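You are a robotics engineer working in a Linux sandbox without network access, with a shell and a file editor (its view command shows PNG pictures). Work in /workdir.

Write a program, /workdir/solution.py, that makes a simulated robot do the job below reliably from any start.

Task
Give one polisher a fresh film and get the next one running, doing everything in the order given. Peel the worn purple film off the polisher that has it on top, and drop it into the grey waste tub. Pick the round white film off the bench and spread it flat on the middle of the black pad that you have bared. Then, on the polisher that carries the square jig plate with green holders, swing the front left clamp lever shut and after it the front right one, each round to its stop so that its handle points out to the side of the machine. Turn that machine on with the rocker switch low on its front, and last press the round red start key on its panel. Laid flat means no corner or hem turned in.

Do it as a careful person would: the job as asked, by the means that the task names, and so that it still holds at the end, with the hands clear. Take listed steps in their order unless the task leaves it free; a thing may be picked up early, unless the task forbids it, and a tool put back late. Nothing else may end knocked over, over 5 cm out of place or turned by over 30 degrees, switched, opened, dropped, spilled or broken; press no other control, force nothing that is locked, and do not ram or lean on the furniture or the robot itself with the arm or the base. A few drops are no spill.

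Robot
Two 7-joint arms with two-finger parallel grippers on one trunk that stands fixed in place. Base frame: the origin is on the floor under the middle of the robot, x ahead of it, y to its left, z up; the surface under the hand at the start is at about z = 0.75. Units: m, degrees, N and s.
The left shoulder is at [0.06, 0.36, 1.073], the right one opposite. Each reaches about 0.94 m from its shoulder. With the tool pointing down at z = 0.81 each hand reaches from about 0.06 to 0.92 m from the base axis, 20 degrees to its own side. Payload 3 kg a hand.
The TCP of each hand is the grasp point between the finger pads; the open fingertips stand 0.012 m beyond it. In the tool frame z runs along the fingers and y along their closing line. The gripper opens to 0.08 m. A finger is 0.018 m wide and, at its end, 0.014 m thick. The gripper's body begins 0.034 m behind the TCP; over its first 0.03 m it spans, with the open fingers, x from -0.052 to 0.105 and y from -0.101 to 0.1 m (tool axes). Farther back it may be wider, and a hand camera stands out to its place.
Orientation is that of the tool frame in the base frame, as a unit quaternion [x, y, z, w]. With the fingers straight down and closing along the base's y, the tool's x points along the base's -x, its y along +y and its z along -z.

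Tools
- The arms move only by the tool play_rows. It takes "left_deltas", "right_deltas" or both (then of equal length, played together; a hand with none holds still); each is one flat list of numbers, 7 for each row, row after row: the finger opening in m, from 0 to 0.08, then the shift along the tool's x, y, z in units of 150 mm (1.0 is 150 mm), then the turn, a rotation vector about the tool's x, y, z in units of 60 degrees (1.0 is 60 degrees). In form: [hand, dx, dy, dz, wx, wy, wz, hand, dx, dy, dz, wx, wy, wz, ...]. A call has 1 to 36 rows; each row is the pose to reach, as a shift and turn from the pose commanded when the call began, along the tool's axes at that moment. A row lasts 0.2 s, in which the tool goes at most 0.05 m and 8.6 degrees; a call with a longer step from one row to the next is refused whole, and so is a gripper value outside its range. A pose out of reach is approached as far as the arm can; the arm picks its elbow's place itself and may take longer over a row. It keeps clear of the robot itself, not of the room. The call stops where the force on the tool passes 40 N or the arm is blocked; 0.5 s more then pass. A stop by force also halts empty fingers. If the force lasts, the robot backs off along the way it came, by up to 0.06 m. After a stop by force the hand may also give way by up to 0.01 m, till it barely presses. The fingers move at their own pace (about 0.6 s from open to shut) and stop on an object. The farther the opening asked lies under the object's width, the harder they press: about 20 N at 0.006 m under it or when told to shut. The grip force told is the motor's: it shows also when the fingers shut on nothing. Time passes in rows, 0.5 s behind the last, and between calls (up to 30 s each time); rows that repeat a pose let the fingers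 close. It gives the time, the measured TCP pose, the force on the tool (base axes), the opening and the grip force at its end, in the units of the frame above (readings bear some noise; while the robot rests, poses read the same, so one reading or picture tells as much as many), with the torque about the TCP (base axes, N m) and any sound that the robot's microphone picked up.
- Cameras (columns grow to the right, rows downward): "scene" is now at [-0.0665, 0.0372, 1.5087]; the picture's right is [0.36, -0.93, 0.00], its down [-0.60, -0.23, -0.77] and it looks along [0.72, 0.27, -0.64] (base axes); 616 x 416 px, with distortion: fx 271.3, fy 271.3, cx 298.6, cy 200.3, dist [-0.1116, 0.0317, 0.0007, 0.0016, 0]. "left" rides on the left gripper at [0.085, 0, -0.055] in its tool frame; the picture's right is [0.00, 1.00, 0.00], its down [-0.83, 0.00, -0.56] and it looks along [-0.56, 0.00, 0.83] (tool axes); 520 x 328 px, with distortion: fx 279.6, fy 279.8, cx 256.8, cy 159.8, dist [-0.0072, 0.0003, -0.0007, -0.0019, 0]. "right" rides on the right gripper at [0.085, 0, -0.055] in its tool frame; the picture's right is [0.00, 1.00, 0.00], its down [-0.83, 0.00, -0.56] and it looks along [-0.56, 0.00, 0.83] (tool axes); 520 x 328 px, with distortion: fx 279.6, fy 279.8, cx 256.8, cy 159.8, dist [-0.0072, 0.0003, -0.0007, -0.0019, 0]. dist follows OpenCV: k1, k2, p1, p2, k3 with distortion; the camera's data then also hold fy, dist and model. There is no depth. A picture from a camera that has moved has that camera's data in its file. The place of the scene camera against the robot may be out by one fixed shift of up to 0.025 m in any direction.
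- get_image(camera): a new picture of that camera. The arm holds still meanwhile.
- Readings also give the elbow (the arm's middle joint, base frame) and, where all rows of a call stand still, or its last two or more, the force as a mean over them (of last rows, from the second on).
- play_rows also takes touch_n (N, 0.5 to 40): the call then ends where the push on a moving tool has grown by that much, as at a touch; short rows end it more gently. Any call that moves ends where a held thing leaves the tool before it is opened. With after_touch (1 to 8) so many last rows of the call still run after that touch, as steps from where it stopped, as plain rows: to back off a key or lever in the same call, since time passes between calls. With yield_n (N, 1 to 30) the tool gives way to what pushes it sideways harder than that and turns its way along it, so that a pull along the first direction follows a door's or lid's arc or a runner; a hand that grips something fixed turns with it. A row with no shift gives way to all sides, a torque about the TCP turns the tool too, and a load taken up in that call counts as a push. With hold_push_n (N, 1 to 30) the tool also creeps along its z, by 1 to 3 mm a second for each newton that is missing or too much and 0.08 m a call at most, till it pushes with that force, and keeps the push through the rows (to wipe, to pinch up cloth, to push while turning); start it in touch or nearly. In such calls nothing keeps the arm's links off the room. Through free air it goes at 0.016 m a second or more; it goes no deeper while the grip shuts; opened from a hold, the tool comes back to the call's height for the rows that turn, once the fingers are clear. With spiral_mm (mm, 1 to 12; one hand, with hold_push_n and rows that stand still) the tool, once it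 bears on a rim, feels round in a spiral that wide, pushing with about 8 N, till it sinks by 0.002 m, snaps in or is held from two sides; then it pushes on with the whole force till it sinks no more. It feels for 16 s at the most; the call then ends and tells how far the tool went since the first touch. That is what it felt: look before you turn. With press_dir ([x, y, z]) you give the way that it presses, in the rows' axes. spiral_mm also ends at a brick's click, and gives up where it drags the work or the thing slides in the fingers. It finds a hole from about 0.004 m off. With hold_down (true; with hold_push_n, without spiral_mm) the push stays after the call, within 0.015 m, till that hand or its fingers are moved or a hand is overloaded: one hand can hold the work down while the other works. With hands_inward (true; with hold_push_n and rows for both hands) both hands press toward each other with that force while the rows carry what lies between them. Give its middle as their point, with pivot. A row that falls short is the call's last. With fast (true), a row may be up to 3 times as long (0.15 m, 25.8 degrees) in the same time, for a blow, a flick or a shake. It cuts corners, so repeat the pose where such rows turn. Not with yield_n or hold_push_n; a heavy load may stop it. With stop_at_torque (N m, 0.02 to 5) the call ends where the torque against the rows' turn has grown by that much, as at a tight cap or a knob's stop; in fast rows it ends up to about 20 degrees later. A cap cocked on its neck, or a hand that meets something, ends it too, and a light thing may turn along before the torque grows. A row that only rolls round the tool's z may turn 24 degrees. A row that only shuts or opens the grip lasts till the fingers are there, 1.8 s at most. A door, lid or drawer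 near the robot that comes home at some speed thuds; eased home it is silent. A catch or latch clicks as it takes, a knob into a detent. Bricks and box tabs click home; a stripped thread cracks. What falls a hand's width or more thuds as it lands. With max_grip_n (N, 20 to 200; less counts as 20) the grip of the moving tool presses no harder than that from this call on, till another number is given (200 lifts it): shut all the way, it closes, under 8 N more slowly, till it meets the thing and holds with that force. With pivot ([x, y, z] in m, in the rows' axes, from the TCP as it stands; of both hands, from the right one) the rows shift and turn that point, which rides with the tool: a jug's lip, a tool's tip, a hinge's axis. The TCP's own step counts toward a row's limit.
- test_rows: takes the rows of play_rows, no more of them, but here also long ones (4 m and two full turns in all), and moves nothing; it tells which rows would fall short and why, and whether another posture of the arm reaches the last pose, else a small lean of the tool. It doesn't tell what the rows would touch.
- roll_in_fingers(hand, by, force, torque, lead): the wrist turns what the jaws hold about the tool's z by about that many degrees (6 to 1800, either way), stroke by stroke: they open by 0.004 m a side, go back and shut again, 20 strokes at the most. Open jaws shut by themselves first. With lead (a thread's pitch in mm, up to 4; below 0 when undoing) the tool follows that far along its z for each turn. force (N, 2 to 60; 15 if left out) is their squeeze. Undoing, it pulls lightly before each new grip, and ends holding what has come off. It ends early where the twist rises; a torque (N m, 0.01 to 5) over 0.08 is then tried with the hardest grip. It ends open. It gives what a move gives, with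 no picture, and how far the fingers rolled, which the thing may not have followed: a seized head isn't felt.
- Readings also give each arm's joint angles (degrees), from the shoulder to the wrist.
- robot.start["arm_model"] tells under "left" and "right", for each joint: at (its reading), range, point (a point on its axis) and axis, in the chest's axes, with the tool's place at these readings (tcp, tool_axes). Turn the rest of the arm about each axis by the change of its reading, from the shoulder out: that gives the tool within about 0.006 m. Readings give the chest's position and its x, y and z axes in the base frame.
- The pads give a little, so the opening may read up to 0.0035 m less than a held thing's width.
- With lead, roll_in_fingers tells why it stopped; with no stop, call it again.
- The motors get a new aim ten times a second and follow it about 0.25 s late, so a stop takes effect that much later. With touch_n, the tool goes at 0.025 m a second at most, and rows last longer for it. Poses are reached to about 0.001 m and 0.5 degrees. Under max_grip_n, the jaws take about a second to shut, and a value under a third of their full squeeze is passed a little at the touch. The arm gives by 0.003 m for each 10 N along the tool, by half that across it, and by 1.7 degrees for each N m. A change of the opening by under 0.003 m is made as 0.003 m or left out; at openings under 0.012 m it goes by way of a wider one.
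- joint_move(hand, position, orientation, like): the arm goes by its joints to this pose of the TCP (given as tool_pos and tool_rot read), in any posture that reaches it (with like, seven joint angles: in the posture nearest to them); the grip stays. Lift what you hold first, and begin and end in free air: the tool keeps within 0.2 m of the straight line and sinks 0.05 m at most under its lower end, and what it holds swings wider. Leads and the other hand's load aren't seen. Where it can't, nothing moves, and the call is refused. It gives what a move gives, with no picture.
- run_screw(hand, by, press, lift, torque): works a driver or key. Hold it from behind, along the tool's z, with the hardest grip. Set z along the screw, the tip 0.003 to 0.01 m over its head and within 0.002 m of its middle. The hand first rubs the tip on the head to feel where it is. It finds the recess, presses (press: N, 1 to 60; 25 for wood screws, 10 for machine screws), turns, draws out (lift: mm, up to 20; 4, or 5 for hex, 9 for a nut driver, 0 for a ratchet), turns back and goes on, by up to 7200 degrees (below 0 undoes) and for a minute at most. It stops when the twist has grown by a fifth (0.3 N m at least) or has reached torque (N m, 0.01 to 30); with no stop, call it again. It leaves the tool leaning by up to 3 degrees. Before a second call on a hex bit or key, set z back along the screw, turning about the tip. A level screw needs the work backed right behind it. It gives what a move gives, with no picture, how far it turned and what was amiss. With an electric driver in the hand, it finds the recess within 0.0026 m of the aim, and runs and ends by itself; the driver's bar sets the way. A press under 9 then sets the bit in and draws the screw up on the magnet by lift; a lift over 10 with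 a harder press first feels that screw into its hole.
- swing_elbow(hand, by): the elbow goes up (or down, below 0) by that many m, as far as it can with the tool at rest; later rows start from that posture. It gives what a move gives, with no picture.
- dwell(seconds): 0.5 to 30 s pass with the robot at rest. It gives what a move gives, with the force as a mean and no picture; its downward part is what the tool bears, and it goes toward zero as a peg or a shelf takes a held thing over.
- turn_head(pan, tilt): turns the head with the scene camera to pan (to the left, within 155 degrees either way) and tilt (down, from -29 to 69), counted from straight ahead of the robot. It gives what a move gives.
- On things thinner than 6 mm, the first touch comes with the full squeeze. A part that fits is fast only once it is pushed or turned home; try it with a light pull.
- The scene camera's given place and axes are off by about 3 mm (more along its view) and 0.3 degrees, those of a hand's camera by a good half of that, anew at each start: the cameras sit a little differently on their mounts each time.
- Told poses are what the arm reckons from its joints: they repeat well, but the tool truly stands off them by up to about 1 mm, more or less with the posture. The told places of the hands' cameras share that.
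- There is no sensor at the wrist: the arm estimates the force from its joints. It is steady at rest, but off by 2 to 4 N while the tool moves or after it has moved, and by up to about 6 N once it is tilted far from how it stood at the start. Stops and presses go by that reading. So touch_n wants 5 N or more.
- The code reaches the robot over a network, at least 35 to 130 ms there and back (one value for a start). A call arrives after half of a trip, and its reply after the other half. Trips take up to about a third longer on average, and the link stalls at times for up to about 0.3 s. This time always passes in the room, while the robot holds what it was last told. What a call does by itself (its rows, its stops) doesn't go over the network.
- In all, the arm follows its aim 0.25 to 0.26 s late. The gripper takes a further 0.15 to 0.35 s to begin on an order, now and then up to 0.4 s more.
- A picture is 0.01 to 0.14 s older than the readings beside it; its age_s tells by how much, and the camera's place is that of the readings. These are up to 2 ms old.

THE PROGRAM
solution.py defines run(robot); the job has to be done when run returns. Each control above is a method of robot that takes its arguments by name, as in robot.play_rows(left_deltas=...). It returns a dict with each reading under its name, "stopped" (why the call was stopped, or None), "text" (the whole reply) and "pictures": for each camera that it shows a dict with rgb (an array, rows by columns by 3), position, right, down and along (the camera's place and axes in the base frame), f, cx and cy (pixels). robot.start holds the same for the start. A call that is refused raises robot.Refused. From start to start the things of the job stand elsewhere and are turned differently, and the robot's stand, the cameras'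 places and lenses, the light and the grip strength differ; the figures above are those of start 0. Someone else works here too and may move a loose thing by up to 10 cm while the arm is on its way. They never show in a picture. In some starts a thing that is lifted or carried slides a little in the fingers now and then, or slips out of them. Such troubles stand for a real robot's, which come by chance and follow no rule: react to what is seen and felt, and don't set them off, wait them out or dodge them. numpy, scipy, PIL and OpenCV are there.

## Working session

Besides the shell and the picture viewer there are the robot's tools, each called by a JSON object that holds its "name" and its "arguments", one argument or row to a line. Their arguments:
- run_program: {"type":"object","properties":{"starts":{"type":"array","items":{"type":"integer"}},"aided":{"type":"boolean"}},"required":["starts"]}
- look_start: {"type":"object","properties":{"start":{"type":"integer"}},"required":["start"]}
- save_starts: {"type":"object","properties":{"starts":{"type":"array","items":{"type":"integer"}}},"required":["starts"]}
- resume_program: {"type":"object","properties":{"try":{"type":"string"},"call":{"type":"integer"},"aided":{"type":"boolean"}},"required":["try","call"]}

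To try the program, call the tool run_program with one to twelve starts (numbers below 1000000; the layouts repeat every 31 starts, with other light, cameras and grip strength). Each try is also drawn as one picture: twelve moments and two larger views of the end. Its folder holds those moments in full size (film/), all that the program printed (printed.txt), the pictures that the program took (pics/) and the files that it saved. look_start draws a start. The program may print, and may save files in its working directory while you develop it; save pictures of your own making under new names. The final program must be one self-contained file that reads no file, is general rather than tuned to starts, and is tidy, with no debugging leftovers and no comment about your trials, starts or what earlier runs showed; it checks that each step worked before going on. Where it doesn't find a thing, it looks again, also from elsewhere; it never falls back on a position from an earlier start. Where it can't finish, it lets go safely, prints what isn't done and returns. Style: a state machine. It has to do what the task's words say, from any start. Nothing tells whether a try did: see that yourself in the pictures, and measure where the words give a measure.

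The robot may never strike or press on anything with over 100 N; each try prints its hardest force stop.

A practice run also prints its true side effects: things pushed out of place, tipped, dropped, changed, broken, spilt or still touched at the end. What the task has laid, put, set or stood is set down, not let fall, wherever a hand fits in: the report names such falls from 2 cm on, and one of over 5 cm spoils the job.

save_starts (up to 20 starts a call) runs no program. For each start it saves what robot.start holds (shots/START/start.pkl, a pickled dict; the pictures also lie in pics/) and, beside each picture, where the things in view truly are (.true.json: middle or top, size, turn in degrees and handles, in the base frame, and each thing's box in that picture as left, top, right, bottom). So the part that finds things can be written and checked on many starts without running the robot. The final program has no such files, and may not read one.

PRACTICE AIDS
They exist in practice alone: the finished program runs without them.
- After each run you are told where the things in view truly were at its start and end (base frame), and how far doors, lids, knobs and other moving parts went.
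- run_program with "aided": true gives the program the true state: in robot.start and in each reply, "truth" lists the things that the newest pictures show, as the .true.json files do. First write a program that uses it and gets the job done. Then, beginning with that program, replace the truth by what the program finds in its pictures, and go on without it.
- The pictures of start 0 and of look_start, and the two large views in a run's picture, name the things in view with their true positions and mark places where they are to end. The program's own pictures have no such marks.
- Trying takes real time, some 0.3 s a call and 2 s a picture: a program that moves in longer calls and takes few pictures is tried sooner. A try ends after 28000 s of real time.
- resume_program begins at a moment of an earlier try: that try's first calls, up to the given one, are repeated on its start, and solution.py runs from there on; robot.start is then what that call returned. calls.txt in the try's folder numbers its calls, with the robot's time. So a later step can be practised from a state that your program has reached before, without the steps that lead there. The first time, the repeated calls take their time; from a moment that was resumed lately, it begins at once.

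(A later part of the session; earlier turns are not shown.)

```bash
cd /workdir; mkdir -p dev; cat > dev/summ.py <<'E'
import pickle, json, numpy as np, glob
for s in range(40):
    st=pickle.load(open(f'shots/{s}/start.pkl','rb'))
    th={}
    things=[]
    for c in ['scene','left','right']:
        for t in json.load(open(f'shots/{s}/pics/000_{c}.true.json'))['things']:
            k=(t['name'],tuple(t.get('centre',t.get('top'))))
            if k not in th: th[k]=t
    g=lambda n:[t for k,t in th.items() if k[0]==n]
    print(s,'L',st['left_tool_pos'],'R',st['right_tool_pos'],st['left_tool_rot'],st['head pan, tilt'], st['chest position'])
    print('   films',[t['centre'] for t in g('polishing film')],'tub',[(t['centre'],t['yaw'],t['size']) for t in g('waste water tub')])
    print('   seat',[(t['top'],t['yaw']) for t in g('first polisher pad seat')],'jig',[(t['centre'],t['yaw']) for t in g('green-holder polishing jig')], 'sw',[(t['centre'],t['now']) for t in g('mains switch')],'lev',[t['now'] for t in g('front left clamp lever')+g('front right clamp lever')])
E
python3 dev/summ.py
```

```text
0 L [0.5856, 0.3539, 1.2779] R [0.5123, -0.1353, 1.3405] [0.0, 1.0, 0.0, 0.0] [20.8, 39.8] [-0.0001, -0.0001, 1.073]
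   films [[0.762, 0.419, 1.019], [0.49, 0.4, 0.75]] tub [([0.478, 0.047, 0.8], 105.0, [0.16, 0.13, 0.1])]
   seat [([0.762, 0.419, 1.019], -90.0)] jig [([0.761, -0.073, 1.029], -91.0)] sw [([0.589, -0.152, 0.785], -12.0)] lev [115.0, 115.0, 115.0, 112.0]
1 L [0.5084, 0.2886, 1.3443] R [0.5918, -0.1784, 1.2916] [0.001, 1.0, 0.0, -0.001] [16.3, 35.1] [0.0, -0.0001, 1.0732]
   films [[0.762, 0.469, 1.019], [0.49, 0.45, 0.75]] tub [([0.455, 0.167, 0.8], -83.0, [0.16, 0.13, 0.1])]
   seat [([0.762, 0.469, 1.019], -90.0)] jig [([0.761, -0.023, 1.029], -91.0)] sw [([0.589, -0.102, 0.785], -12.0)] lev [115.0, 115.0, 115.0, 112.0]
2 L [0.5862, 0.3683, 1.334] R [0.4675, -0.1286, 1.2873] [0.0, 1.0, 0.0, 0.0] [1.8, 45.8] [-0.0, 0.0001, 1.0731]
   films [[0.612, 0.419, 1.019], [0.34, 0.4, 0.75]] tub [([0.309, 0.083, 0.8], 88.0, [0.16, 0.13, 0.1])]
   seat [([0.612, 0.419, 1.019], -90.0)] jig [([0.611, -0.072, 1.029], -91.0)] sw [([0.439, -0.152, 0.785], -12.0)] lev [115.0, 115.0, 115.0, 112.0]
3 L [0.4521, 0.1769, 1.3443] R [0.4669, -0.1344, 1.2722] [0.0, 1.0, 0.0, 0.0] [16.2, 37.7] [-0.0001, -0.0001, 1.0732]
   films [[0.712, 0.369, 1.019], [0.44, 0.35, 0.75]] tub [([0.427, 0.15, 0.8], -90.0, [0.16, 0.13, 0.1])]
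   seat [([0.712, 0.369, 1.019], -90.0)] jig [([0.711, -0.122, 1.029], -91.0)] sw [([0.539, -0.202, 0.785], -12.0)] lev [115.0, 115.0, 112.0]
4 L [0.4703, 0.3209, 1.2862] R [0.4693, -0.1244, 1.2913] [0.0, 1.0, 0.001, -0.001] [11.5, 38.5] [0.0001, 0.0, 1.0731]
   films [[0.712, 0.419, 1.019], [0.44, 0.4, 0.75]] tub [([0.403, 0.146, 0.8], -88.0, [0.16, 0.13, 0.1])]
   seat [([0.712, 0.419, 1.019], -90.0)] jig [([0.711, -0.072, 1.029], -91.0)] sw [([0.539, -0.152, 0.785], -12.0)] lev [115.0, 115.0, 115.0, 112.0]
5 L [0.554, 0.3143, 1.336] R [0.6085, -0.1672, 1.2746] [0.0, 1.0, 0.0, 0.0] [6.8, 48.4] [0.0001, 0.0001, 1.0731]
   films [[0.662, 0.419, 1.019], [0.39, 0.4, 0.75]] tub [([0.359, 0.064, 0.8], 3.0, [0.16, 0.13, 0.1])]
   seat [([0.662, 0.419, 1.019], -90.0)] jig [([0.661, -0.073, 1.029], -91.0)] sw [([0.489, -0.152, 0.785], -12.0)] lev [115.0, 115.0, 115.0, 112.0]
6 L [0.5664, 0.3662, 1.2723] R [0.4935, -0.2005, 1.2967] [0.0, 1.0, 0.0, 0.0] [16.7, 42.2] [0.0, 0.0001, 1.0731]
   films [[0.762, 0.419, 1.019], [0.49, 0.4, 0.75]] tub [([0.462, -0.021, 0.8], -72.0, [0.16, 0.13, 0.1])]
   seat [([0.762, 0.419, 1.019], -90.0)] jig [([0.761, -0.072, 1.029], -91.0)] sw [([0.589, -0.152, 0.785], -12.0)] lev [115.0, 115.0, 115.0, 112.0]
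7 L [0.5591, 0.2263, 1.3025] R [0.603, -0.2711, 1.3097] [0.0, 1.0, 0.0, 0.0] [3.7, 43.9] [0.0002, 0.0, 1.0731]
   films [[0.712, 0.369, 1.019], [0.44, 0.35, 0.75]] tub [([0.42, 0.086, 0.8], -10.0, [0.16, 0.13, 0.1])]
   seat [([0.712, 0.369, 1.019], -90.0)] jig [([0.711, -0.122, 1.029], -91.0)] sw [([0.539, -0.202, 0.785], -12.0)] lev [115.0, 115.0, 115.0, 112.0]
8 L [0.5674, 0.3759, 1.3308] R [0.4552, -0.1672, 1.2923] [0.0, 1.0, 0.0, -0.001] [4.8, 49.6] [-0.0, -0.0001, 1.073]
   films [[0.612, 0.419, 1.019], [0.34, 0.4, 0.75]] tub [([0.325, 0.145, 0.8], 77.0, [0.16, 0.13, 0.1])]
   seat [([0.612, 0.419, 1.019], -90.0)] jig [([0.611, -0.072, 1.029], -91.0)] sw [([0.439, -0.152, 0.785], -12.0)] lev [115.0, 115.0, 115.0, 112.0]
9 L [0.4607, 0.359, 1.2592] R [0.4748, -0.0983, 1.3275] [-0.001, 1.0, 0.001, 0.0] [23.8, 36.6] [-0.0001, -0.0, 1.073]
   films [[0.712, 0.469, 1.019], [0.44, 0.45, 0.75]] tub [([0.421, 0.17, 0.8], -6.0, [0.16, 0.13, 0.1])]
   seat [([0.712, 0.469, 1.019], -90.0)] jig [([0.711, -0.023, 1.029], -91.0)] sw [([0.539, -0.102, 0.785], -12.0)] lev [115.0, 115.0, 115.0, 112.0]
10 L [0.4868, 0.2862, 1.2624] R [0.479, -0.0703, 1.3162] [0.0, 1.0, 0.0, 0.0] [11.2, 45.2] [-0.0001, -0.0, 1.0728]
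   films [[0.762, 0.469, 1.019], [0.49, 0.45, 0.75]] tub [([0.475, 0.176, 0.8], -78.0, [0.16, 0.13, 0.1])]
   seat [([0.762, 0.469, 1.019], -90.0)] jig [([0.761, -0.022, 1.029], -91.0)] sw [([0.589, -0.102, 0.785], -12.0)] lev [115.0, 115.0, 115.0, 112.0]
11 L [0.443, 0.2696, 1.3459] R [0.4595, -0.1552, 1.2886] [-0.003, 1.0, -0.001, 0.0] [16.7, 38.8] [-0.0001, -0.0001, 1.073]
   films [[0.712, 0.419, 1.019], [0.44, 0.4, 0.75]] tub [([0.413, 0.23, 0.8], 79.0, [0.16, 0.13, 0.1])]
   seat [([0.712, 0.419, 1.019], -90.0)] jig [([0.711, -0.072, 1.029], -91.0)] sw [([0.539, -0.152, 0.785], -12.0)] lev [115.0, 115.0, 115.0, 112.0]
12 L [0.5283, 0.3504, 1.3409] R [0.5365, -0.1756, 1.336] [0.0, 1.0, 0.0, 0.0] [8.2, 38.4] [0.0001, -0.0, 1.0732]
   films [[0.812, 0.419, 1.019], [0.54, 0.4, 0.75]] tub [([0.525, 0.062, 0.8], -3.0, [0.16, 0.13, 0.1])]
   seat [([0.812, 0.419, 1.019], -90.0)] jig [([0.811, -0.073, 1.029], -91.0)] sw [([0.639, -0.152, 0.785], -12.0)] lev [115.0, 115.0, 115.0, 112.0]
13 L [0.5644, 0.4039, 1.3443] R [0.4798, -0.0729, 1.2797] [0.0, 1.0, 0.0, 0.0] [19.9, 36.4] [-0.0, -0.0001, 1.0731]
   films [[0.712, 0.469, 1.019], [0.44, 0.45, 0.75]] tub [([0.426, 0.297, 0.8], 1.0, [0.16, 0.13, 0.1])]
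   seat [([0.712, 0.469, 1.019], -90.0)] jig [([0.711, -0.022, 1.029], -91.0)] sw [([0.539, -0.102, 0.785], -12.0)] lev [115.0, 115.0, 115.0, 112.0]
14 L [0.4634, 0.3181, 1.3374] R [0.5244, -0.1205, 1.3347] [0.0, 1.0, 0.0, 0.0] [8.0, 47.0] [-0.0001, -0.0001, 1.073]
   films [[0.712, 0.469, 1.019], [0.44, 0.45, 0.75]] tub [([0.411, 0.208, 0.8], -3.0, [0.16, 0.13, 0.1])]
   seat [([0.712, 0.469, 1.019], -90.0)] jig [([0.711, -0.023, 1.029], -91.0)] sw [([0.539, -0.102, 0.785], -12.0)] lev [115.0, 115.0, 115.0, 112.0]
15 L [0.574, 0.3047, 1.2538] R [0.4731, -0.1065, 1.3558] [0.0, 1.0, 0.0, 0.0] [23.2, 36.7] [-0.0, 0.0002, 1.0732]
   films [[0.762, 0.469, 1.019], [0.49, 0.45, 0.75]] tub [([0.481, 0.157, 0.8], -91.0, [0.16, 0.13, 0.1])]
   seat [([0.762, 0.469, 1.019], -90.0)] jig [] sw [([0.589, -0.102, 0.785], -12.0)] lev [115.0, 115.0, 115.0, 112.0]
16 L [0.5937, 0.3578, 1.2545] R [0.4756, -0.0939, 1.3091] [0.0, 1.0, 0.001, 0.0] [18.5, 36.1] [-0.0, 0.0001, 1.073]
   films [[0.712, 0.419, 1.019], [0.44, 0.4, 0.75]] tub [([0.421, 0.194, 0.8], 93.0, [0.16, 0.13, 0.1])]
   seat [([0.712, 0.419, 1.019], -90.0)] jig [([0.711, -0.072, 1.029], -91.0)] sw [([0.539, -0.152, 0.785], -12.0)] lev [115.0, 115.0, 115.0, 112.0]
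17 L [0.4188, 0.3473, 1.2612] R [0.4683, -0.1269, 1.3436] [0.0, 1.0, 0.001, 0.001] [7.0, 41.7] [-0.0001, 0.0, 1.0731]
   films [[0.712, 0.469, 1.019], [0.44, 0.45, 0.75]] tub [([0.426, 0.205, 0.8], -172.0, [0.16, 0.13, 0.1])]
   seat [([0.712, 0.469, 1.019], -90.0)] jig [([0.711, -0.023, 1.029], -91.0)] sw [([0.539, -0.102, 0.785], -12.0)] lev [115.0, 115.0, 115.0, 112.0]
18 L [0.4948, 0.3433, 1.2708] R [0.4732, -0.1054, 1.2705] [0.0, 1.0, 0.0, 0.0] [17.6, 39.5] [0.0001, 0.0001, 1.0729]
   films [[0.712, 0.419, 1.019], [0.44, 0.4, 0.75]] tub [([0.425, 0.137, 0.8], 4.0, [0.16, 0.13, 0.1])]
   seat [([0.712, 0.419, 1.019], -90.0)] jig [([0.711, -0.072, 1.029], -91.0)] sw [([0.539, -0.152, 0.785], -12.0)] lev [115.0, 115.0, 115.0, 112.0]
19 L [0.5133, 0.3418, 1.277] R [0.4715, -0.1137, 1.3104] [0.0, 1.0, 0.0, 0.0] [9.5, 36.3] [0.0, 0.0001, 1.073]
   films [[0.762, 0.469, 1.019], [0.49, 0.45, 0.75]] tub [([0.469, 0.193, 0.8], -65.0, [0.16, 0.13, 0.1])]
   seat [([0.762, 0.469, 1.019], -90.0)] jig [([0.761, -0.022, 1.029], -91.0)] sw [([0.589, -0.102, 0.785], -12.0)] lev [115.0, 115.0, 115.0, 112.0]
20 L [0.4946, 0.1997, 1.289] R [0.5365, -0.2508, 1.3067] [0.0, 1.0, 0.0, 0.0] [3.6, 48.9] [0.0, 0.0, 1.0732]
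   films [[0.712, 0.369, 1.019], [0.44, 0.35, 0.75]] tub [([0.42, 0.169, 0.8], -17.0, [0.16, 0.13, 0.1])]
   seat [([0.712, 0.369, 1.019], -90.0)] jig [([0.711, -0.123, 1.029], -91.0)] sw [([0.539, -0.202, 0.785], -12.0)] lev [115.0, 115.0, 115.0, 112.0]
21 L [0.4711, 0.2363, 1.262] R [0.502, -0.1261, 1.3187] [0.001, 1.0, 0.0, 0.001] [15.0, 39.0] [-0.0, -0.0001, 1.073]
   films [[0.662, 0.419, 1.019], [0.39, 0.4, 0.75]] tub [([0.369, 0.157, 0.8], -70.0, [0.16, 0.13, 0.1])]
   seat [([0.662, 0.419, 1.019], -90.0)] jig [([0.661, -0.073, 1.029], -91.0)] sw [([0.489, -0.152, 0.785], -12.0)] lev [115.0, 115.0, 115.0, 112.0]
22 L [0.48, 0.4309, 1.2658] R [0.4776, -0.0845, 1.3301] [0.0, 1.0, 0.0, 0.0] [18.3, 47.6] [-0.0001, 0.0001, 1.073]
   films [[0.562, 0.469, 1.019], [0.29, 0.45, 0.75]] tub [([0.265, 0.184, 0.8], -104.0, [0.16, 0.13, 0.1])]
   seat [([0.562, 0.469, 1.019], -90.0)] jig [([0.561, -0.022, 1.029], -91.0)] sw [([0.389, -0.102, 0.785], -12.0)] lev [115.0, 115.0, 115.0, 112.0]
23 L [0.5573, 0.3697, 1.3537] R [0.4705, -0.1175, 1.278] [0.0, 1.0, 0.0, 0.0] [6.1, 45.2] [-0.0001, -0.0, 1.073]
   films [[0.762, 0.469, 1.019], [0.49, 0.45, 0.75]] tub [([0.461, 0.249, 0.8], 89.0, [0.16, 0.13, 0.1])]
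   seat [([0.762, 0.469, 1.019], -90.0)] jig [([0.761, -0.023, 1.029], -91.0)] sw [([0.589, -0.102, 0.785], -12.0)] lev [115.0, 115.0, 115.0, 112.0]
24 L [0.531, 0.3837, 1.26] R [0.5205, -0.1654, 1.3151] [0.0, 1.0, 0.0, 0.0] [12.3, 50.0] [0.0, -0.0001, 1.073]
   films [[0.612, 0.419, 1.019], [0.34, 0.4, 0.75]] tub [([0.325, 0.164, 0.8], -92.0, [0.16, 0.13, 0.1])]
   seat [([0.612, 0.419, 1.019], -90.0)] jig [([0.611, -0.072, 1.029], -91.0)] sw [([0.439, -0.152, 0.785], -12.0)] lev [115.0, 115.0, 115.0, 112.0]
25 L [0.52, 0.2487, 1.3426] R [0.5292, -0.1194, 1.3362] [0.001, 1.0, 0.0, 0.0] [9.4, 46.8] [-0.0, 0.0002, 1.073]
   films [[0.712, 0.419, 1.019], [0.44, 0.4, 0.75]] tub [([0.431, 0.134, 0.8], -96.0, [0.16, 0.13, 0.1])]
   seat [([0.712, 0.419, 1.019], -90.0)] jig [([0.711, -0.073, 1.029], -91.0)] sw [([0.539, -0.152, 0.785], -12.0)] lev [115.0, 115.0, 115.0, 112.0]
26 L [0.4722, 0.2511, 1.281] R [0.536, -0.1579, 1.2834] [0.0, 1.0, 0.0, 0.0] [15.4, 37.8] [-0.0, 0.0001, 1.0729]
   films [[0.762, 0.469, 1.019], [0.49, 0.45, 0.75]] tub [([0.46, 0.127, 0.8], 87.0, [0.16, 0.13, 0.1])]
   seat [([0.762, 0.469, 1.019], -90.0)] jig [([0.761, -0.023, 1.029], -91.0)] sw [([0.589, -0.102, 0.785], -12.0)] lev [115.0, 115.0, 115.0, 112.0]
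27 L [0.4988, 0.3845, 1.3138] R [0.4768, -0.0902, 1.3192] [0.0, 1.0, 0.0, 0.0] [19.0, 48.4] [0.0, -0.0, 1.0728]
   films [[0.662, 0.469, 1.019], [0.39, 0.45, 0.75]] tub [([0.366, 0.163, 0.8], -74.0, [0.16, 0.13, 0.1])]
   seat [([0.662, 0.469, 1.019], -90.0)] jig [([0.661, -0.023, 1.029], -91.0)] sw [([0.489, -0.102, 0.785], -12.0)] lev [115.0, 115.0, 115.0, 112.0]
28 L [0.5415, 0.3494, 1.3139] R [0.4681, -0.1287, 1.32] [0.0, 1.0, 0.0, 0.0] [3.3, 35.3] [0.0, 0.0001, 1.073]
   films [[0.812, 0.419, 1.019], [0.54, 0.4, 0.75]] tub [([0.506, 0.198, 0.8], -92.0, [0.16, 0.13, 0.1])]
   seat [([0.812, 0.419, 1.019], -90.0)] jig [] sw [([0.639, -0.152, 0.785], -12.0)] lev [115.0, 115.0, 115.0, 112.0]
29 L [0.4462, 0.3314, 1.2987] R [0.4852, -0.1678, 1.3175] [0.0, 1.0, 0.0, 0.0] [13.1, 48.0] [-0.0001, -0.0, 1.073]
   films [[0.612, 0.419, 1.019], [0.34, 0.4, 0.75]] tub [([0.306, 0.154, 0.8], 180.0, [0.16, 0.13, 0.1])]
   seat [([0.612, 0.419, 1.019], -90.0)] jig [([0.611, -0.072, 1.029], -91.0)] sw [([0.439, -0.152, 0.785], -12.0)] lev [115.0, 115.0, 115.0, 112.0]
30 L [0.5081, 0.2033, 1.3213] R [0.5547, -0.1701, 1.2553] [0.0, 1.0, 0.0, 0.0] [13.5, 46.9] [-0.0001, 0.0001, 1.073]
   films [[0.762, 0.369, 1.019], [0.49, 0.35, 0.75]] tub [([0.468, 0.009, 0.8], -117.0, [0.16, 0.13, 0.1])]
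   seat [([0.762, 0.369, 1.019], -90.0)] jig [([0.761, -0.122, 1.029], -91.0)] sw [([0.589, -0.202, 0.785], -12.0)] lev [115.0, 115.0, 115.0, 112.0]
31 L [0.5179, 0.3434, 1.2551] R [0.4696, -0.122, 1.2775] [0.0, 1.0, 0.0, 0.0] [3.9, 47.1] [-0.0001, 0.0, 1.0732]
   films [[0.762, 0.419, 1.019], [0.49, 0.4, 0.75]] tub [([0.478, 0.047, 0.8], 105.0, [0.16, 0.13, 0.1])]
   seat [([0.762, 0.419, 1.019], -90.0)] jig [([0.761, -0.072, 1.029], -91.0)] sw [([0.589, -0.152, 0.785], -12.0)] lev [115.0, 115.0, 115.0, 112.0]
32 L [0.4666, 0.3248, 1.2731] R [0.4977, -0.1281, 1.3408] [0.0, 1.0, 0.0, 0.0] [11.2, 39.5] [-0.0, 0.0, 1.073]
   films [[0.762, 0.469, 1.019], [0.49, 0.45, 0.75]] tub [([0.455, 0.167, 0.8], -83.0, [0.16, 0.13, 0.1])]
   seat [([0.762, 0.469, 1.019], -90.0)] jig [([0.761, -0.022, 1.029], -91.0)] sw [([0.589, -0.102, 0.785], -12.0)] lev [115.0, 115.0, 115.0, 112.0]
33 L [0.453, 0.3167, 1.2616] R [0.5031, -0.1106, 1.3477] [0.0, 1.0, 0.0, 0.0] [14.0, 46.0] [0.0002, -0.0001, 1.0731]
   films [[0.612, 0.419, 1.019], [0.34, 0.4, 0.75]] tub [([0.309, 0.083, 0.8], 88.0, [0.16, 0.13, 0.1])]
   seat [([0.612, 0.419, 1.019], -90.0)] jig [([0.611, -0.073, 1.029], -91.0)] sw [([0.439, -0.152, 0.785], -12.0)] lev [115.0, 115.0, 115.0, 112.0]
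34 L [0.5022, 0.2629, 1.3173] R [0.4532, -0.1729, 1.3202] [-0.001, 1.0, 0.0, 0.0] [3.7, 36.1] [-0.0002, -0.0001, 1.0729]
   films [[0.712, 0.369, 1.019], [0.44, 0.35, 0.75]] tub [([0.427, 0.15, 0.8], -90.0, [0.16, 0.13, 0.1])]
   seat [([0.712, 0.369, 1.019], -90.0)] jig [([0.711, -0.122, 1.029], -91.0)] sw [([0.539, -0.202, 0.785], -12.0)] lev [115.0, 115.0, 115.0, 112.0]
35 L [0.5938, 0.3244, 1.2974] R [0.4819, -0.183, 1.3544] [0.001, 1.0, 0.0, -0.001] [13.1, 37.5] [-0.0001, 0.0002, 1.073]
   films [[0.712, 0.419, 1.019], [0.44, 0.4, 0.75]] tub [([0.403, 0.146, 0.8], -88.0, [0.16, 0.13, 0.1])]
   seat [([0.712, 0.419, 1.019], -90.0)] jig [([0.711, -0.073, 1.029], -91.0)] sw [([0.539, -0.152, 0.785], -12.0)] lev [115.0, 115.0, 115.0, 112.0]
36 L [0.498, 0.2612, 1.3349] R [0.5774, -0.1176, 1.2886] [0.001, 1.0, 0.0, 0.0] [5.2, 49.4] [-0.0002, -0.0001, 1.073]
   films [[0.662, 0.419, 1.019], [0.39, 0.4, 0.75]] tub [([0.359, 0.064, 0.8], 3.0, [0.16, 0.13, 0.1])]
   seat [([0.662, 0.419, 1.019], -90.0)] jig [([0.661, -0.072, 1.029], -91.0)] sw [([0.489, -0.152, 0.785], -12.0)] lev [115.0, 115.0, 115.0, 112.0]
37 L [0.568, 0.368, 1.3] R [0.5541, -0.1862, 1.3101] [0.0, 1.0, 0.0, 0.001] [16.5, 46.0] [0.0002, -0.0, 1.0729]
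   films [[0.762, 0.419, 1.019], [0.49, 0.4, 0.75]] tub [([0.462, -0.021, 0.8], -72.0, [0.16, 0.13, 0.1])]
   seat [([0.762, 0.419, 1.019], -90.0)] jig [([0.761, -0.072, 1.029], -91.0)] sw [([0.589, -0.152, 0.785], -12.0)] lev [115.0, 115.0, 115.0, 112.0]
38 L [0.501, 0.2818, 1.2983] R [0.5315, -0.1507, 1.2961] [0.0, 1.0, 0.0, -0.001] [11.0, 45.0] [-0.0, 0.0, 1.073]
   films [[0.712, 0.369, 1.019], [0.44, 0.35, 0.75]] tub [([0.42, 0.086, 0.8], -10.0, [0.16, 0.13, 0.1])]
   seat [([0.712, 0.369, 1.019], -90.0)] jig [([0.711, -0.122, 1.029], -91.0)] sw [([0.539, -0.202, 0.785], -12.0)] lev [115.0, 115.0, 115.0, 112.0]
39 L [0.522, 0.3164, 1.2506] R [0.549, -0.1615, 1.299] [0.0, 1.0, 0.0, 0.0] [16.3, 48.8] [-0.0, -0.0, 1.0731]
   films [[0.612, 0.419, 1.019], [0.34, 0.4, 0.75]] tub [([0.325, 0.145, 0.8], 77.0, [0.16, 0.13, 0.1])]
   seat [([0.612, 0.419, 1.019], -90.0)] jig [([0.611, -0.072, 1.029], -91.0)] sw [([0.439, -0.152, 0.785], -12.0)] lev [115.0, 115.0, 115.0, 112.0]
```

```bash
cd /workdir; cat > dev/mont.py <<'E'
import sys, cv2, numpy as np
def mont(files,out,cols=3,scale=1.0,labels=None):
    ims=[cv2.imread(f) if isinstance(f,str) else f for f in files]
    ims=[cv2.resize(i,None,fx=scale,fy=scale,interpolation=cv2.INTER_CUBIC if scale>1 else cv2.INTER_AREA) for i in ims]
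    h=max(i.shape[0] for i in ims); w=max(i.shape[1] for i in ims)
    rows=(len(ims)+cols-1)//cols
    M=np.zeros((rows*h,cols*w,3),np.uint8)
    for k,i in enumerate(ims):
        r,c=divmod(k,cols); M[r*h:r*h+i.shape[0],c*w:c*w+i.shape[1]]=i
        lab=labels[k] if labels else (files[k][-28:] if isinstance(files[k],str) else str(k))
        cv2.putText(M,lab,(c*w+3,r*h+14),cv2.FONT_HERSHEY_SIMPLEX,0.45,(0,255,255),1)
    cv2.imwrite(out,M)
if __name__=='__main__':
    mont(sys.argv[4:],sys.argv[1],int(sys.argv[2]),float(sys.argv[3]))
E
python3 dev/mont.py dev/m1.png 3 1 shots/{0,1,2,3,4,5,6,7,8}/pics/000_scene.png; python3 dev/mont.py dev/m2.png 2 1.8 shots/{0,1}/pics/000_{right,left}.png
```

```text
(no output)
```

View /workdir/dev/m1.png

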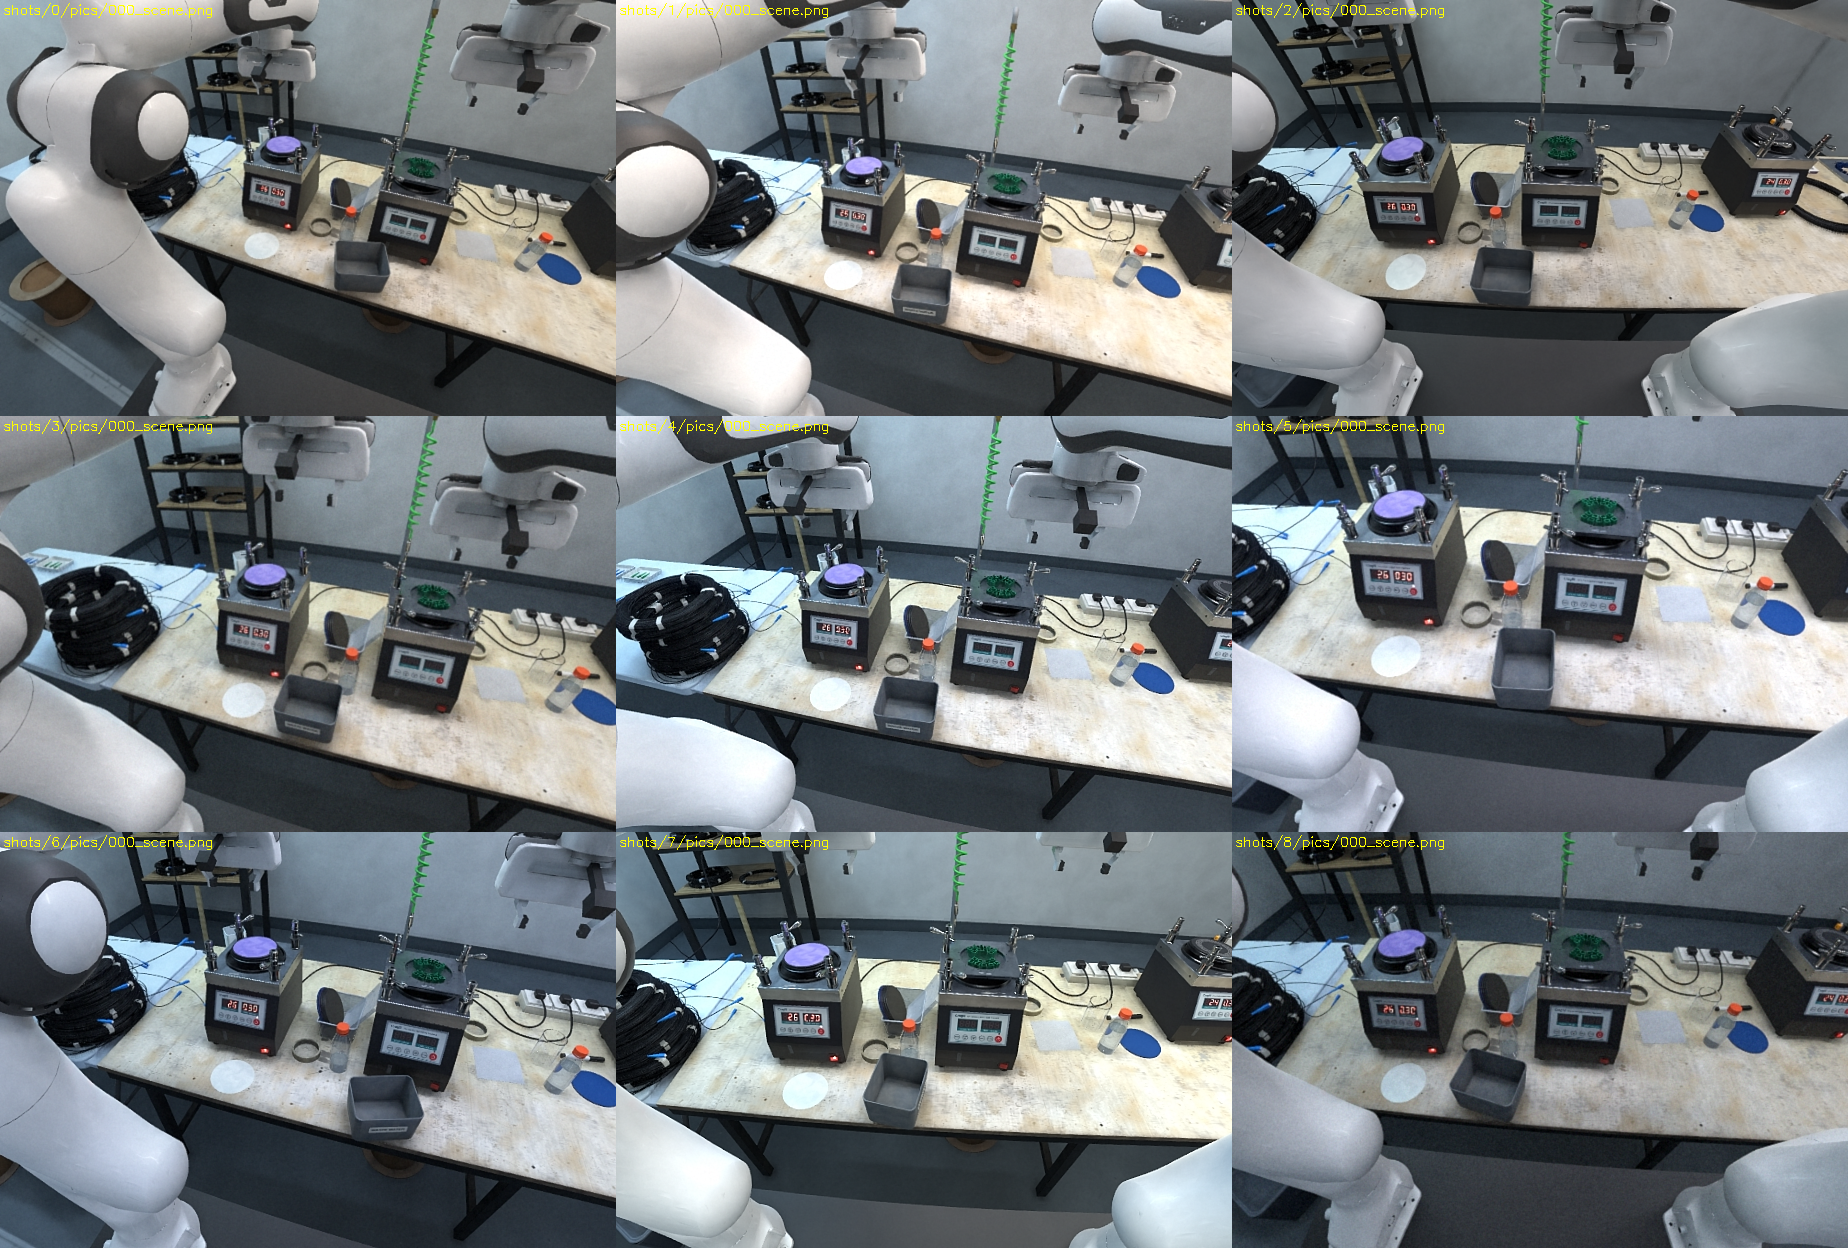

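View /workdir/dev/m2.png

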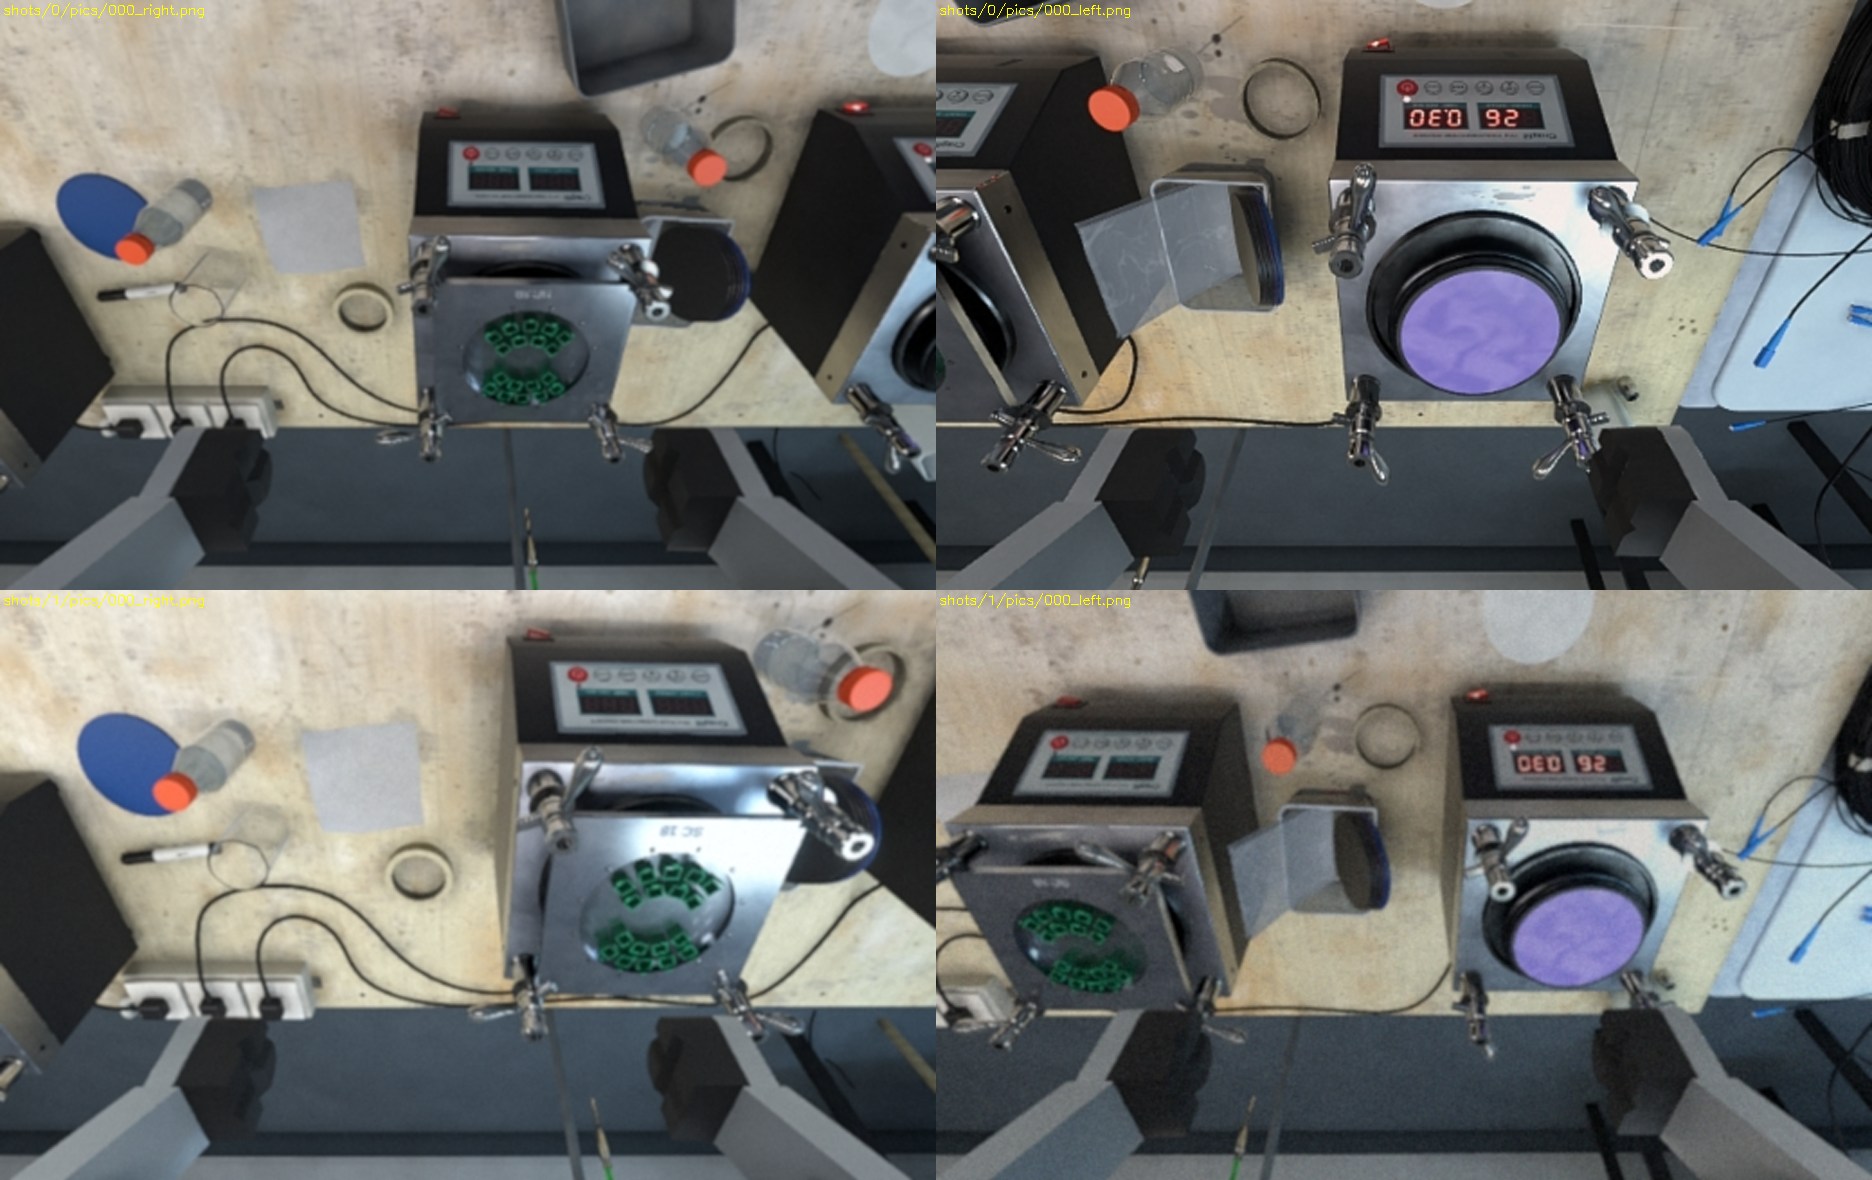

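```bash
cd /workdir; cat > dev/lib0.py <<'E'
import numpy as np, cv2, json
from scipy.spatial.transform import Rotation as Rot

DOWN = np.array([[-1., 0, 0], [0, 1, 0], [0, 0, -1]])
def Rz(d): return Rot.from_euler('z', d, degrees=True).as_matrix()
def Ry(d): return Rot.from_euler('y', d, degrees=True).as_matrix()
def Rx(d): return Rot.from_euler('x', d, degrees=True).as_matrix()
V = lambda *a: np.array(a, float)

class Bot:
    def __init__(s, robot):
        s.r = robot; s.last = robot.start; s.truth = {}
        s.grip = {h: robot.start[h + '_finger_gap'] for h in ('left', 'right')}
        s.note(robot.start)
    def note(s, rep):
        if 'left_tool_pos' in rep: s.last = rep
        if rep.get('truth'): s.lasttruth = rep['truth']
        return rep
    def pose(s, h):
        return np.array(s.last[h + '_tool_pos']), Rot.from_quat(s.last[h + '_tool_rot']).as_matrix()
    def show(s, h, tag=''):
        r = s.last
        print(tag, 't=%.1f' % r['clock'], h, r[h + '_tool_pos'], 'F', r[h + '_ft_force'], 'T', r[h + '_ft_torque'], 'gap', r[h + '_finger_gap'], 'gf', r[h + '_gripper_force'], 'stop', r['stopped'], 'q', r[h+'_joint angles'])
    def rows(s, h, poses):
        p0, R0 = s.pose(h); out = []
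        for p, R, g in poses:
            out += [float(g)] + list(R0.T @ (p - p0) / 0.15) + list(Rot.from_matrix(R0.T @ R).as_rotvec(degrees=True) / 60)
        return [float(x) for x in out]
    def path(s, h, way, step=0.04, turn=7.0, grip=None, hold=0, **kw):
        p, R = s.pose(h); poses = []
        g = s.grip[h] if grip is None else grip
        s.grip[h] = g
        for w in way:
            q, Q = w[0], (R if w[1] is None else w[1])
            q = p if q is None else np.array(q, float)
            rv = Rot.from_matrix(R.T @ Q).as_rotvec()
            n = max(1, int(np.ceil(max(np.linalg.norm(q - p) / step, np.degrees(np.linalg.norm(rv)) / turn))))
            for k in range(1, n + 1):
                poses.append((p + (q - p) * k / n, R @ Rot.from_rotvec(rv * k / n).as_matrix(), g))
            p, R = q, Q
        poses += [poses[-1]] * hold
        while poses:
            rep = s.note(s.r.play_rows(**{h + '_deltas': s.rows(h, poses[:36])}, **kw)); poses = poses[36:]
            if rep['stopped']: break
        return rep
    def move(s, h, p=None, R=None, **kw): return s.path(h, [(p, R)], **kw)
    def pic(s, c):
        rep = s.r.get_image(camera=c); s.note(rep); return rep['pictures'][c]
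    def things(s, name):
        return [t for t in s.lasttruth if t['name'] == name]

def look_pose(target, dist, pitch=0, yaw=0):
    """TCP pose so that the hand camera looks at target from dist; tool = DOWN pitched about y, then yawed"""
    R = Rz(yaw) @ Ry(pitch) @ DOWN
    along = R @ V(-0.5617, 0, 0.8274)
    cam = np.array(target) - along * dist
    return cam - R @ V(0.085, 0, -0.055), R
E
cat > dev/e1.py <<'E'
def run(robot):
    b = Bot(robot)
    print(type(robot.start['truth']), str(robot.start['truth'])[:600])
    seat = V(0.762, 0.419, 1.019); jig = V(0.761, -0.073, 1.029)
    p, R = look_pose(seat, 0.25, pitch=34); rep = b.move('left', p, R); print(rep.keys()); print(rep['text']); b.pic('left')
    p, R = look_pose(seat, 0.2, pitch=0); b.move('left', p, R); b.show('left'); b.pic('left')
    p, R = look_pose(seat+V(-0.02,0,0.02), 0.25, pitch=-35); b.move('left', p, R); b.show('left'); b.pic('left')
    p, R = look_pose(jig+V(-0.06,0,0.02), 0.25, pitch=34); b.move('right', p, R); b.show('right'); b.pic('right')
    p, R = look_pose(jig+V(-0.09,0,0.02), 0.2, pitch=0); b.move('right', p, R); b.show('right'); b.pic('right')
    p, R = look_pose(jig+V(-0.09,0,0.02), 0.22, pitch=-35); b.move('right', p, R); b.show('right'); b.pic('right')
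    p, R = look_pose(V(0.595,-0.14,0.83), 0.25, pitch=0); b.path('right', [(V(0.45,-0.14,1.15),R),(p, R)]); b.show('right'); b.pic('right')
    p, R = look_pose(V(0.49,0.4,0.75), 0.25, pitch=0); b.path('left', [(V(0.45,0.4,1.15),R),(p, R)]); b.show('left'); b.pic('left')
    b.pic('scene')
E
cat dev/lib0.py dev/e1.py > solution.py
```

```text
(no output)
```

{"name": "run_program", "arguments": {
  "starts": [0],
  "aided": true
}}

```text
start 0: the program ran to its end; ended at 19 s after 17 calls; force stops 0; side effects: none; picture: runs/003_start0/film.png
truly, at the start (base frame, m): polishing film middle [0.762, 0.419, 1.019], its own corners [[0.717, 0.464, 1.019], [0.717, 0.374, 1.019], [0.807, 0.374, 1.019], [0.807, 0.464, 1.019]], 100% lying open; waste water tub middle [0.478, 0.047, 0.8], turned 105.0 degrees; polishing film middle [0.49, 0.4, 0.75], its own corners [[0.445, 0.445, 0.75], [0.445, 0.355, 0.75], [0.535, 0.355, 0.75], [0.535, 0.445, 0.75]], 100% lying open; first polisher pad seat top [0.762, 0.419, 1.019], turned -90.0 degrees; front left clamp lever middle [0.658, 0.014, 1.043], turned to 115.0 degrees (shut 0.0, open 115.0); front right clamp lever middle [0.652, -0.162, 1.043], turned to 115.0 degrees (shut 0.0, open 115.0); mains switch middle [0.589, -0.152, 0.785], turned to -12.0 degrees (shut -12.0, open 12.0); start key middle [0.609, -0.125, 0.87], slid to -0.0 (shut 0.0, open 0.001); front right clamp lever middle [0.647, 0.324, 1.043], turned to 112.0 degrees (shut 0.0, open 115.0); front left clamp lever middle [0.651, 0.501, 1.043], turned to 115.0 degrees (shut 0.0, open 115.0); rubber polishing pad middle [0.762, 0.419, 1.016], turned -90.0 degrees; platen middle [0.762, 0.419, 1.008], turned to -0.0 degrees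 (shut 0.0, open 360.0); back right clamp lever middle [0.863, 0.325, 1.043], turned to 115.0 degrees (shut 0.0, open 115.0); back left clamp lever middle [0.861, 0.502, 1.043], turned to 115.0 degrees (shut 0.0, open 115.0); green-holder polishing jig middle [0.761, -0.073, 1.029], turned -91.0 degrees; start key middle [0.604, 0.361, 0.87], slid to -0.0 (shut 0.0, open 0.001)
truly, at the end (base frame, m): polishing film middle [0.762, 0.419, 1.019], its own corners [[0.717, 0.464, 1.019], [0.717, 0.374, 1.019], [0.807, 0.374, 1.019], [0.807, 0.464, 1.019]], 100% lying open; waste water tub middle [0.478, 0.047, 0.8], turned 105.0 degrees; polishing film middle [0.49, 0.4, 0.75], its own corners [[0.445, 0.445, 0.75], [0.445, 0.355, 0.75], [0.535, 0.355, 0.75], [0.535, 0.445, 0.75]], 100% lying open; first polisher pad seat top [0.762, 0.419, 1.019], turned -90.0 degrees; front left clamp lever middle [0.658, 0.014, 1.043], turned to 115.0 degrees (shut 0.0, open 115.0); mains switch middle [0.589, -0.152, 0.785], turned to -12.0 degrees (shut -12.0, open 12.0); start key middle [0.609, -0.125, 0.87], slid to -0.0 (shut 0.0, open 0.001); clear key middle [0.609, -0.103, 0.87], slid to -0.0 (shut 0.0, open 0.001); jog key middle [0.61, -0.08, 0.87], slid to -0.0 (shut 0.0, open 0.001); down key middle [0.61, -0.058, 0.87], slid to -0.0 (shut 0.0, open 0.001); up key middle [0.61, -0.036, 0.87], slid to -0.0 (shut 0.0, open 0.001); mode key middle [0.611, -0.013, 0.87], slid to -0.0 (shut 0.0, open 0.001); mains switch middle [0.584, 0.334, 0.785], turned to 12.0 degrees (shut -12.0, open 12.0); green-holder polishing jig middle [0.761, -0.073, 1.029], turned -91.0 degrees; second fibre polisher middle [0.736, -0.072, 0.912], turned -91.0 degrees; front right clamp lever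 middle [0.647, 0.324, 1.043], turned to 112.0 degrees (shut 0.0, open 115.0)
truly, parts that move: front left clamp lever turns from 0 (shut) to 115 (open) degrees: 115 at the start, 115 to 115 on the way, 115 at the end; front right clamp lever turns from 0 (shut) to 115 (open) degrees: 115 at the start, 115 to 115 on the way, 115 at the end; mains switch turns from -12 (shut) to 12 (open) degrees: -12 at the start, -12 to -12 on the way, -12 at the end; start key slides from 0 (shut) to 1 (open) mm: -0 at the start, -0 to -0 on the way, -0 at the end; front right clamp lever turns from 0 (shut) to 115 (open) degrees: 112 at the start, 112 to 112 on the way, 112 at the end; front left clamp lever turns from 0 (shut) to 115 (open) degrees: 115 at the start, 115 to 115 on the way, 115 at the end; platen turns from 0 (shut) to 360 (open) degrees: -0 at the start, -0 to -0 on the way, -0 at the end; back right clamp lever turns from 0 (shut) to 115 (open) degrees: 115 at the start, 0 to 115 on the way, 115 at the end
ed', 'text', 'clock', 'left_tool_pos', 'left_tool_rot', 'left_ft_force', 'left_ft_torque', 'left_finger_gap', 'left_gripper_force', 'left_joint angles', 'left_elbow', 'left hand out of reach, approached as far as the arm can', 'right_tool_pos', 'right_tool_rot', 'right_ft_force', 'right_ft_torque', 'right_finger_gap', 'right_gripper_force', 'right_joint angles', 'right_elbow', "left joints allow a turn about the tool's z of", 'chest position', 'chest axes', 'head pan, tilt', 'truth', 'pictures'])
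clock: 1.8
left_tool_pos: [0.6956, 0.3871, 1.2245]
left_tool_rot: [0.002, 0.989, -0.001, -0.15]
left_ft_force: [-0.3, -0.7, 2.1]
left_ft_torque: [0.07, -0.25, 0.13]
left_finger_gap: 0.08
left_gripper_force: 0.0
left_joint angles: [-1.5, 42.9, -2.3, 28.7, 0.9, 125.7, -3.2]
left_elbow: [0.3351, 0.3698, 1.2491]
left hand out of reach, approached as far as the arm can: row 4 (row 4: the arm is stretched; short by 0.015 m and 2.0 degrees)
right_tool_pos: [0.5124, -0.1355, 1.3405]
right_tool_rot: [0.001, 1.0, 0.0, 0.0]
right_ft_force: [-0.4, 0.0, -0.3]
right_ft_torque: [0.25, 0.02, 0.14]
right_finger_gap: 0.08
right_gripper_force: 0.1
right_joint angles: [21.0, -4.9, 5.0, 84.2, 0.4, 100.7, 26.1]
right_elbow: [0.109, -0.334, 1.3951]
left joints allow a turn about the tool's z of: [210.0, -120.0]
chest position: [-0.0001, -0.0001, 1.073]
chest axes: [[1.0, -0.0001, 0.0], [0.0001, 1.0, 0.0], [0.0, 0.0, 1.0]]
head pan, tilt: [20.8, 39.8]
 t=4.2 left [0.7343, 0.4191, 1.1295] F [-0.1, 0.6, 1.2] T [0.0, -0.06, 0.01] gap 0.08 gf 0.0 stop None q [-2.5, 22.4, -3.1, 79.3, 1.0, 78.5, -5.4]
 t=6.2 left [0.6095, 0.4191, 1.1321] F [1.9, 1.1, 0.0] T [-0.33, 0.27, -0.06] gap 0.08 gf 0.0 stop None q [-1.7, -15.0, -4.4, 139.1, 7.5, 21.0, -12.1]
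 t=8.0 right [0.6193, -0.1063, 1.2772] F [-0.1, -1.1, 1.9] T [0.14, -0.01, 0.11] gap 0.08 gf 0.1 stop None q [20.1, 40.0, 5.5, 25.3, 3.7, 129.1, 26.8]
 t=9.9 right [0.6421, -0.0728, 1.1603] F [-0.5, -0.5, 0.4] T [0.26, -0.05, 0.09] gap 0.08 gf 0.0 stop None q [20.4, 16.7, 6.9, 83.3, -1.7, 80.2, 27.3]
 t=11.9 right [0.5673, -0.073, 1.1299] F [-1.0, 0.4, 0.8] T [0.11, -0.04, -0.05] gap 0.08 gf 0.0 stop None q [21.7, -8.3, 9.7, 129.2, -31.7, 32.3, 54.8]
 t=14.8 right [0.5391, -0.1401, 0.9816] F [-0.8, 0.4, 1.3] T [0.06, -0.11, 0.15] gap 0.08 gf 0.0 stop None q [24.7, 3.1, -0.1, 128.9, 0.4, 48.2, 24.3]
 t=18.7 left [0.4341, 0.4016, 0.9016] F [0.1, 0.0, 1.3] T [-0.15, -0.04, 0.13] gap 0.08 gf 0.0 stop None q [-5.0, -10.5, -1.5, 160.2, -0.8, 30.1, -6.1]
```

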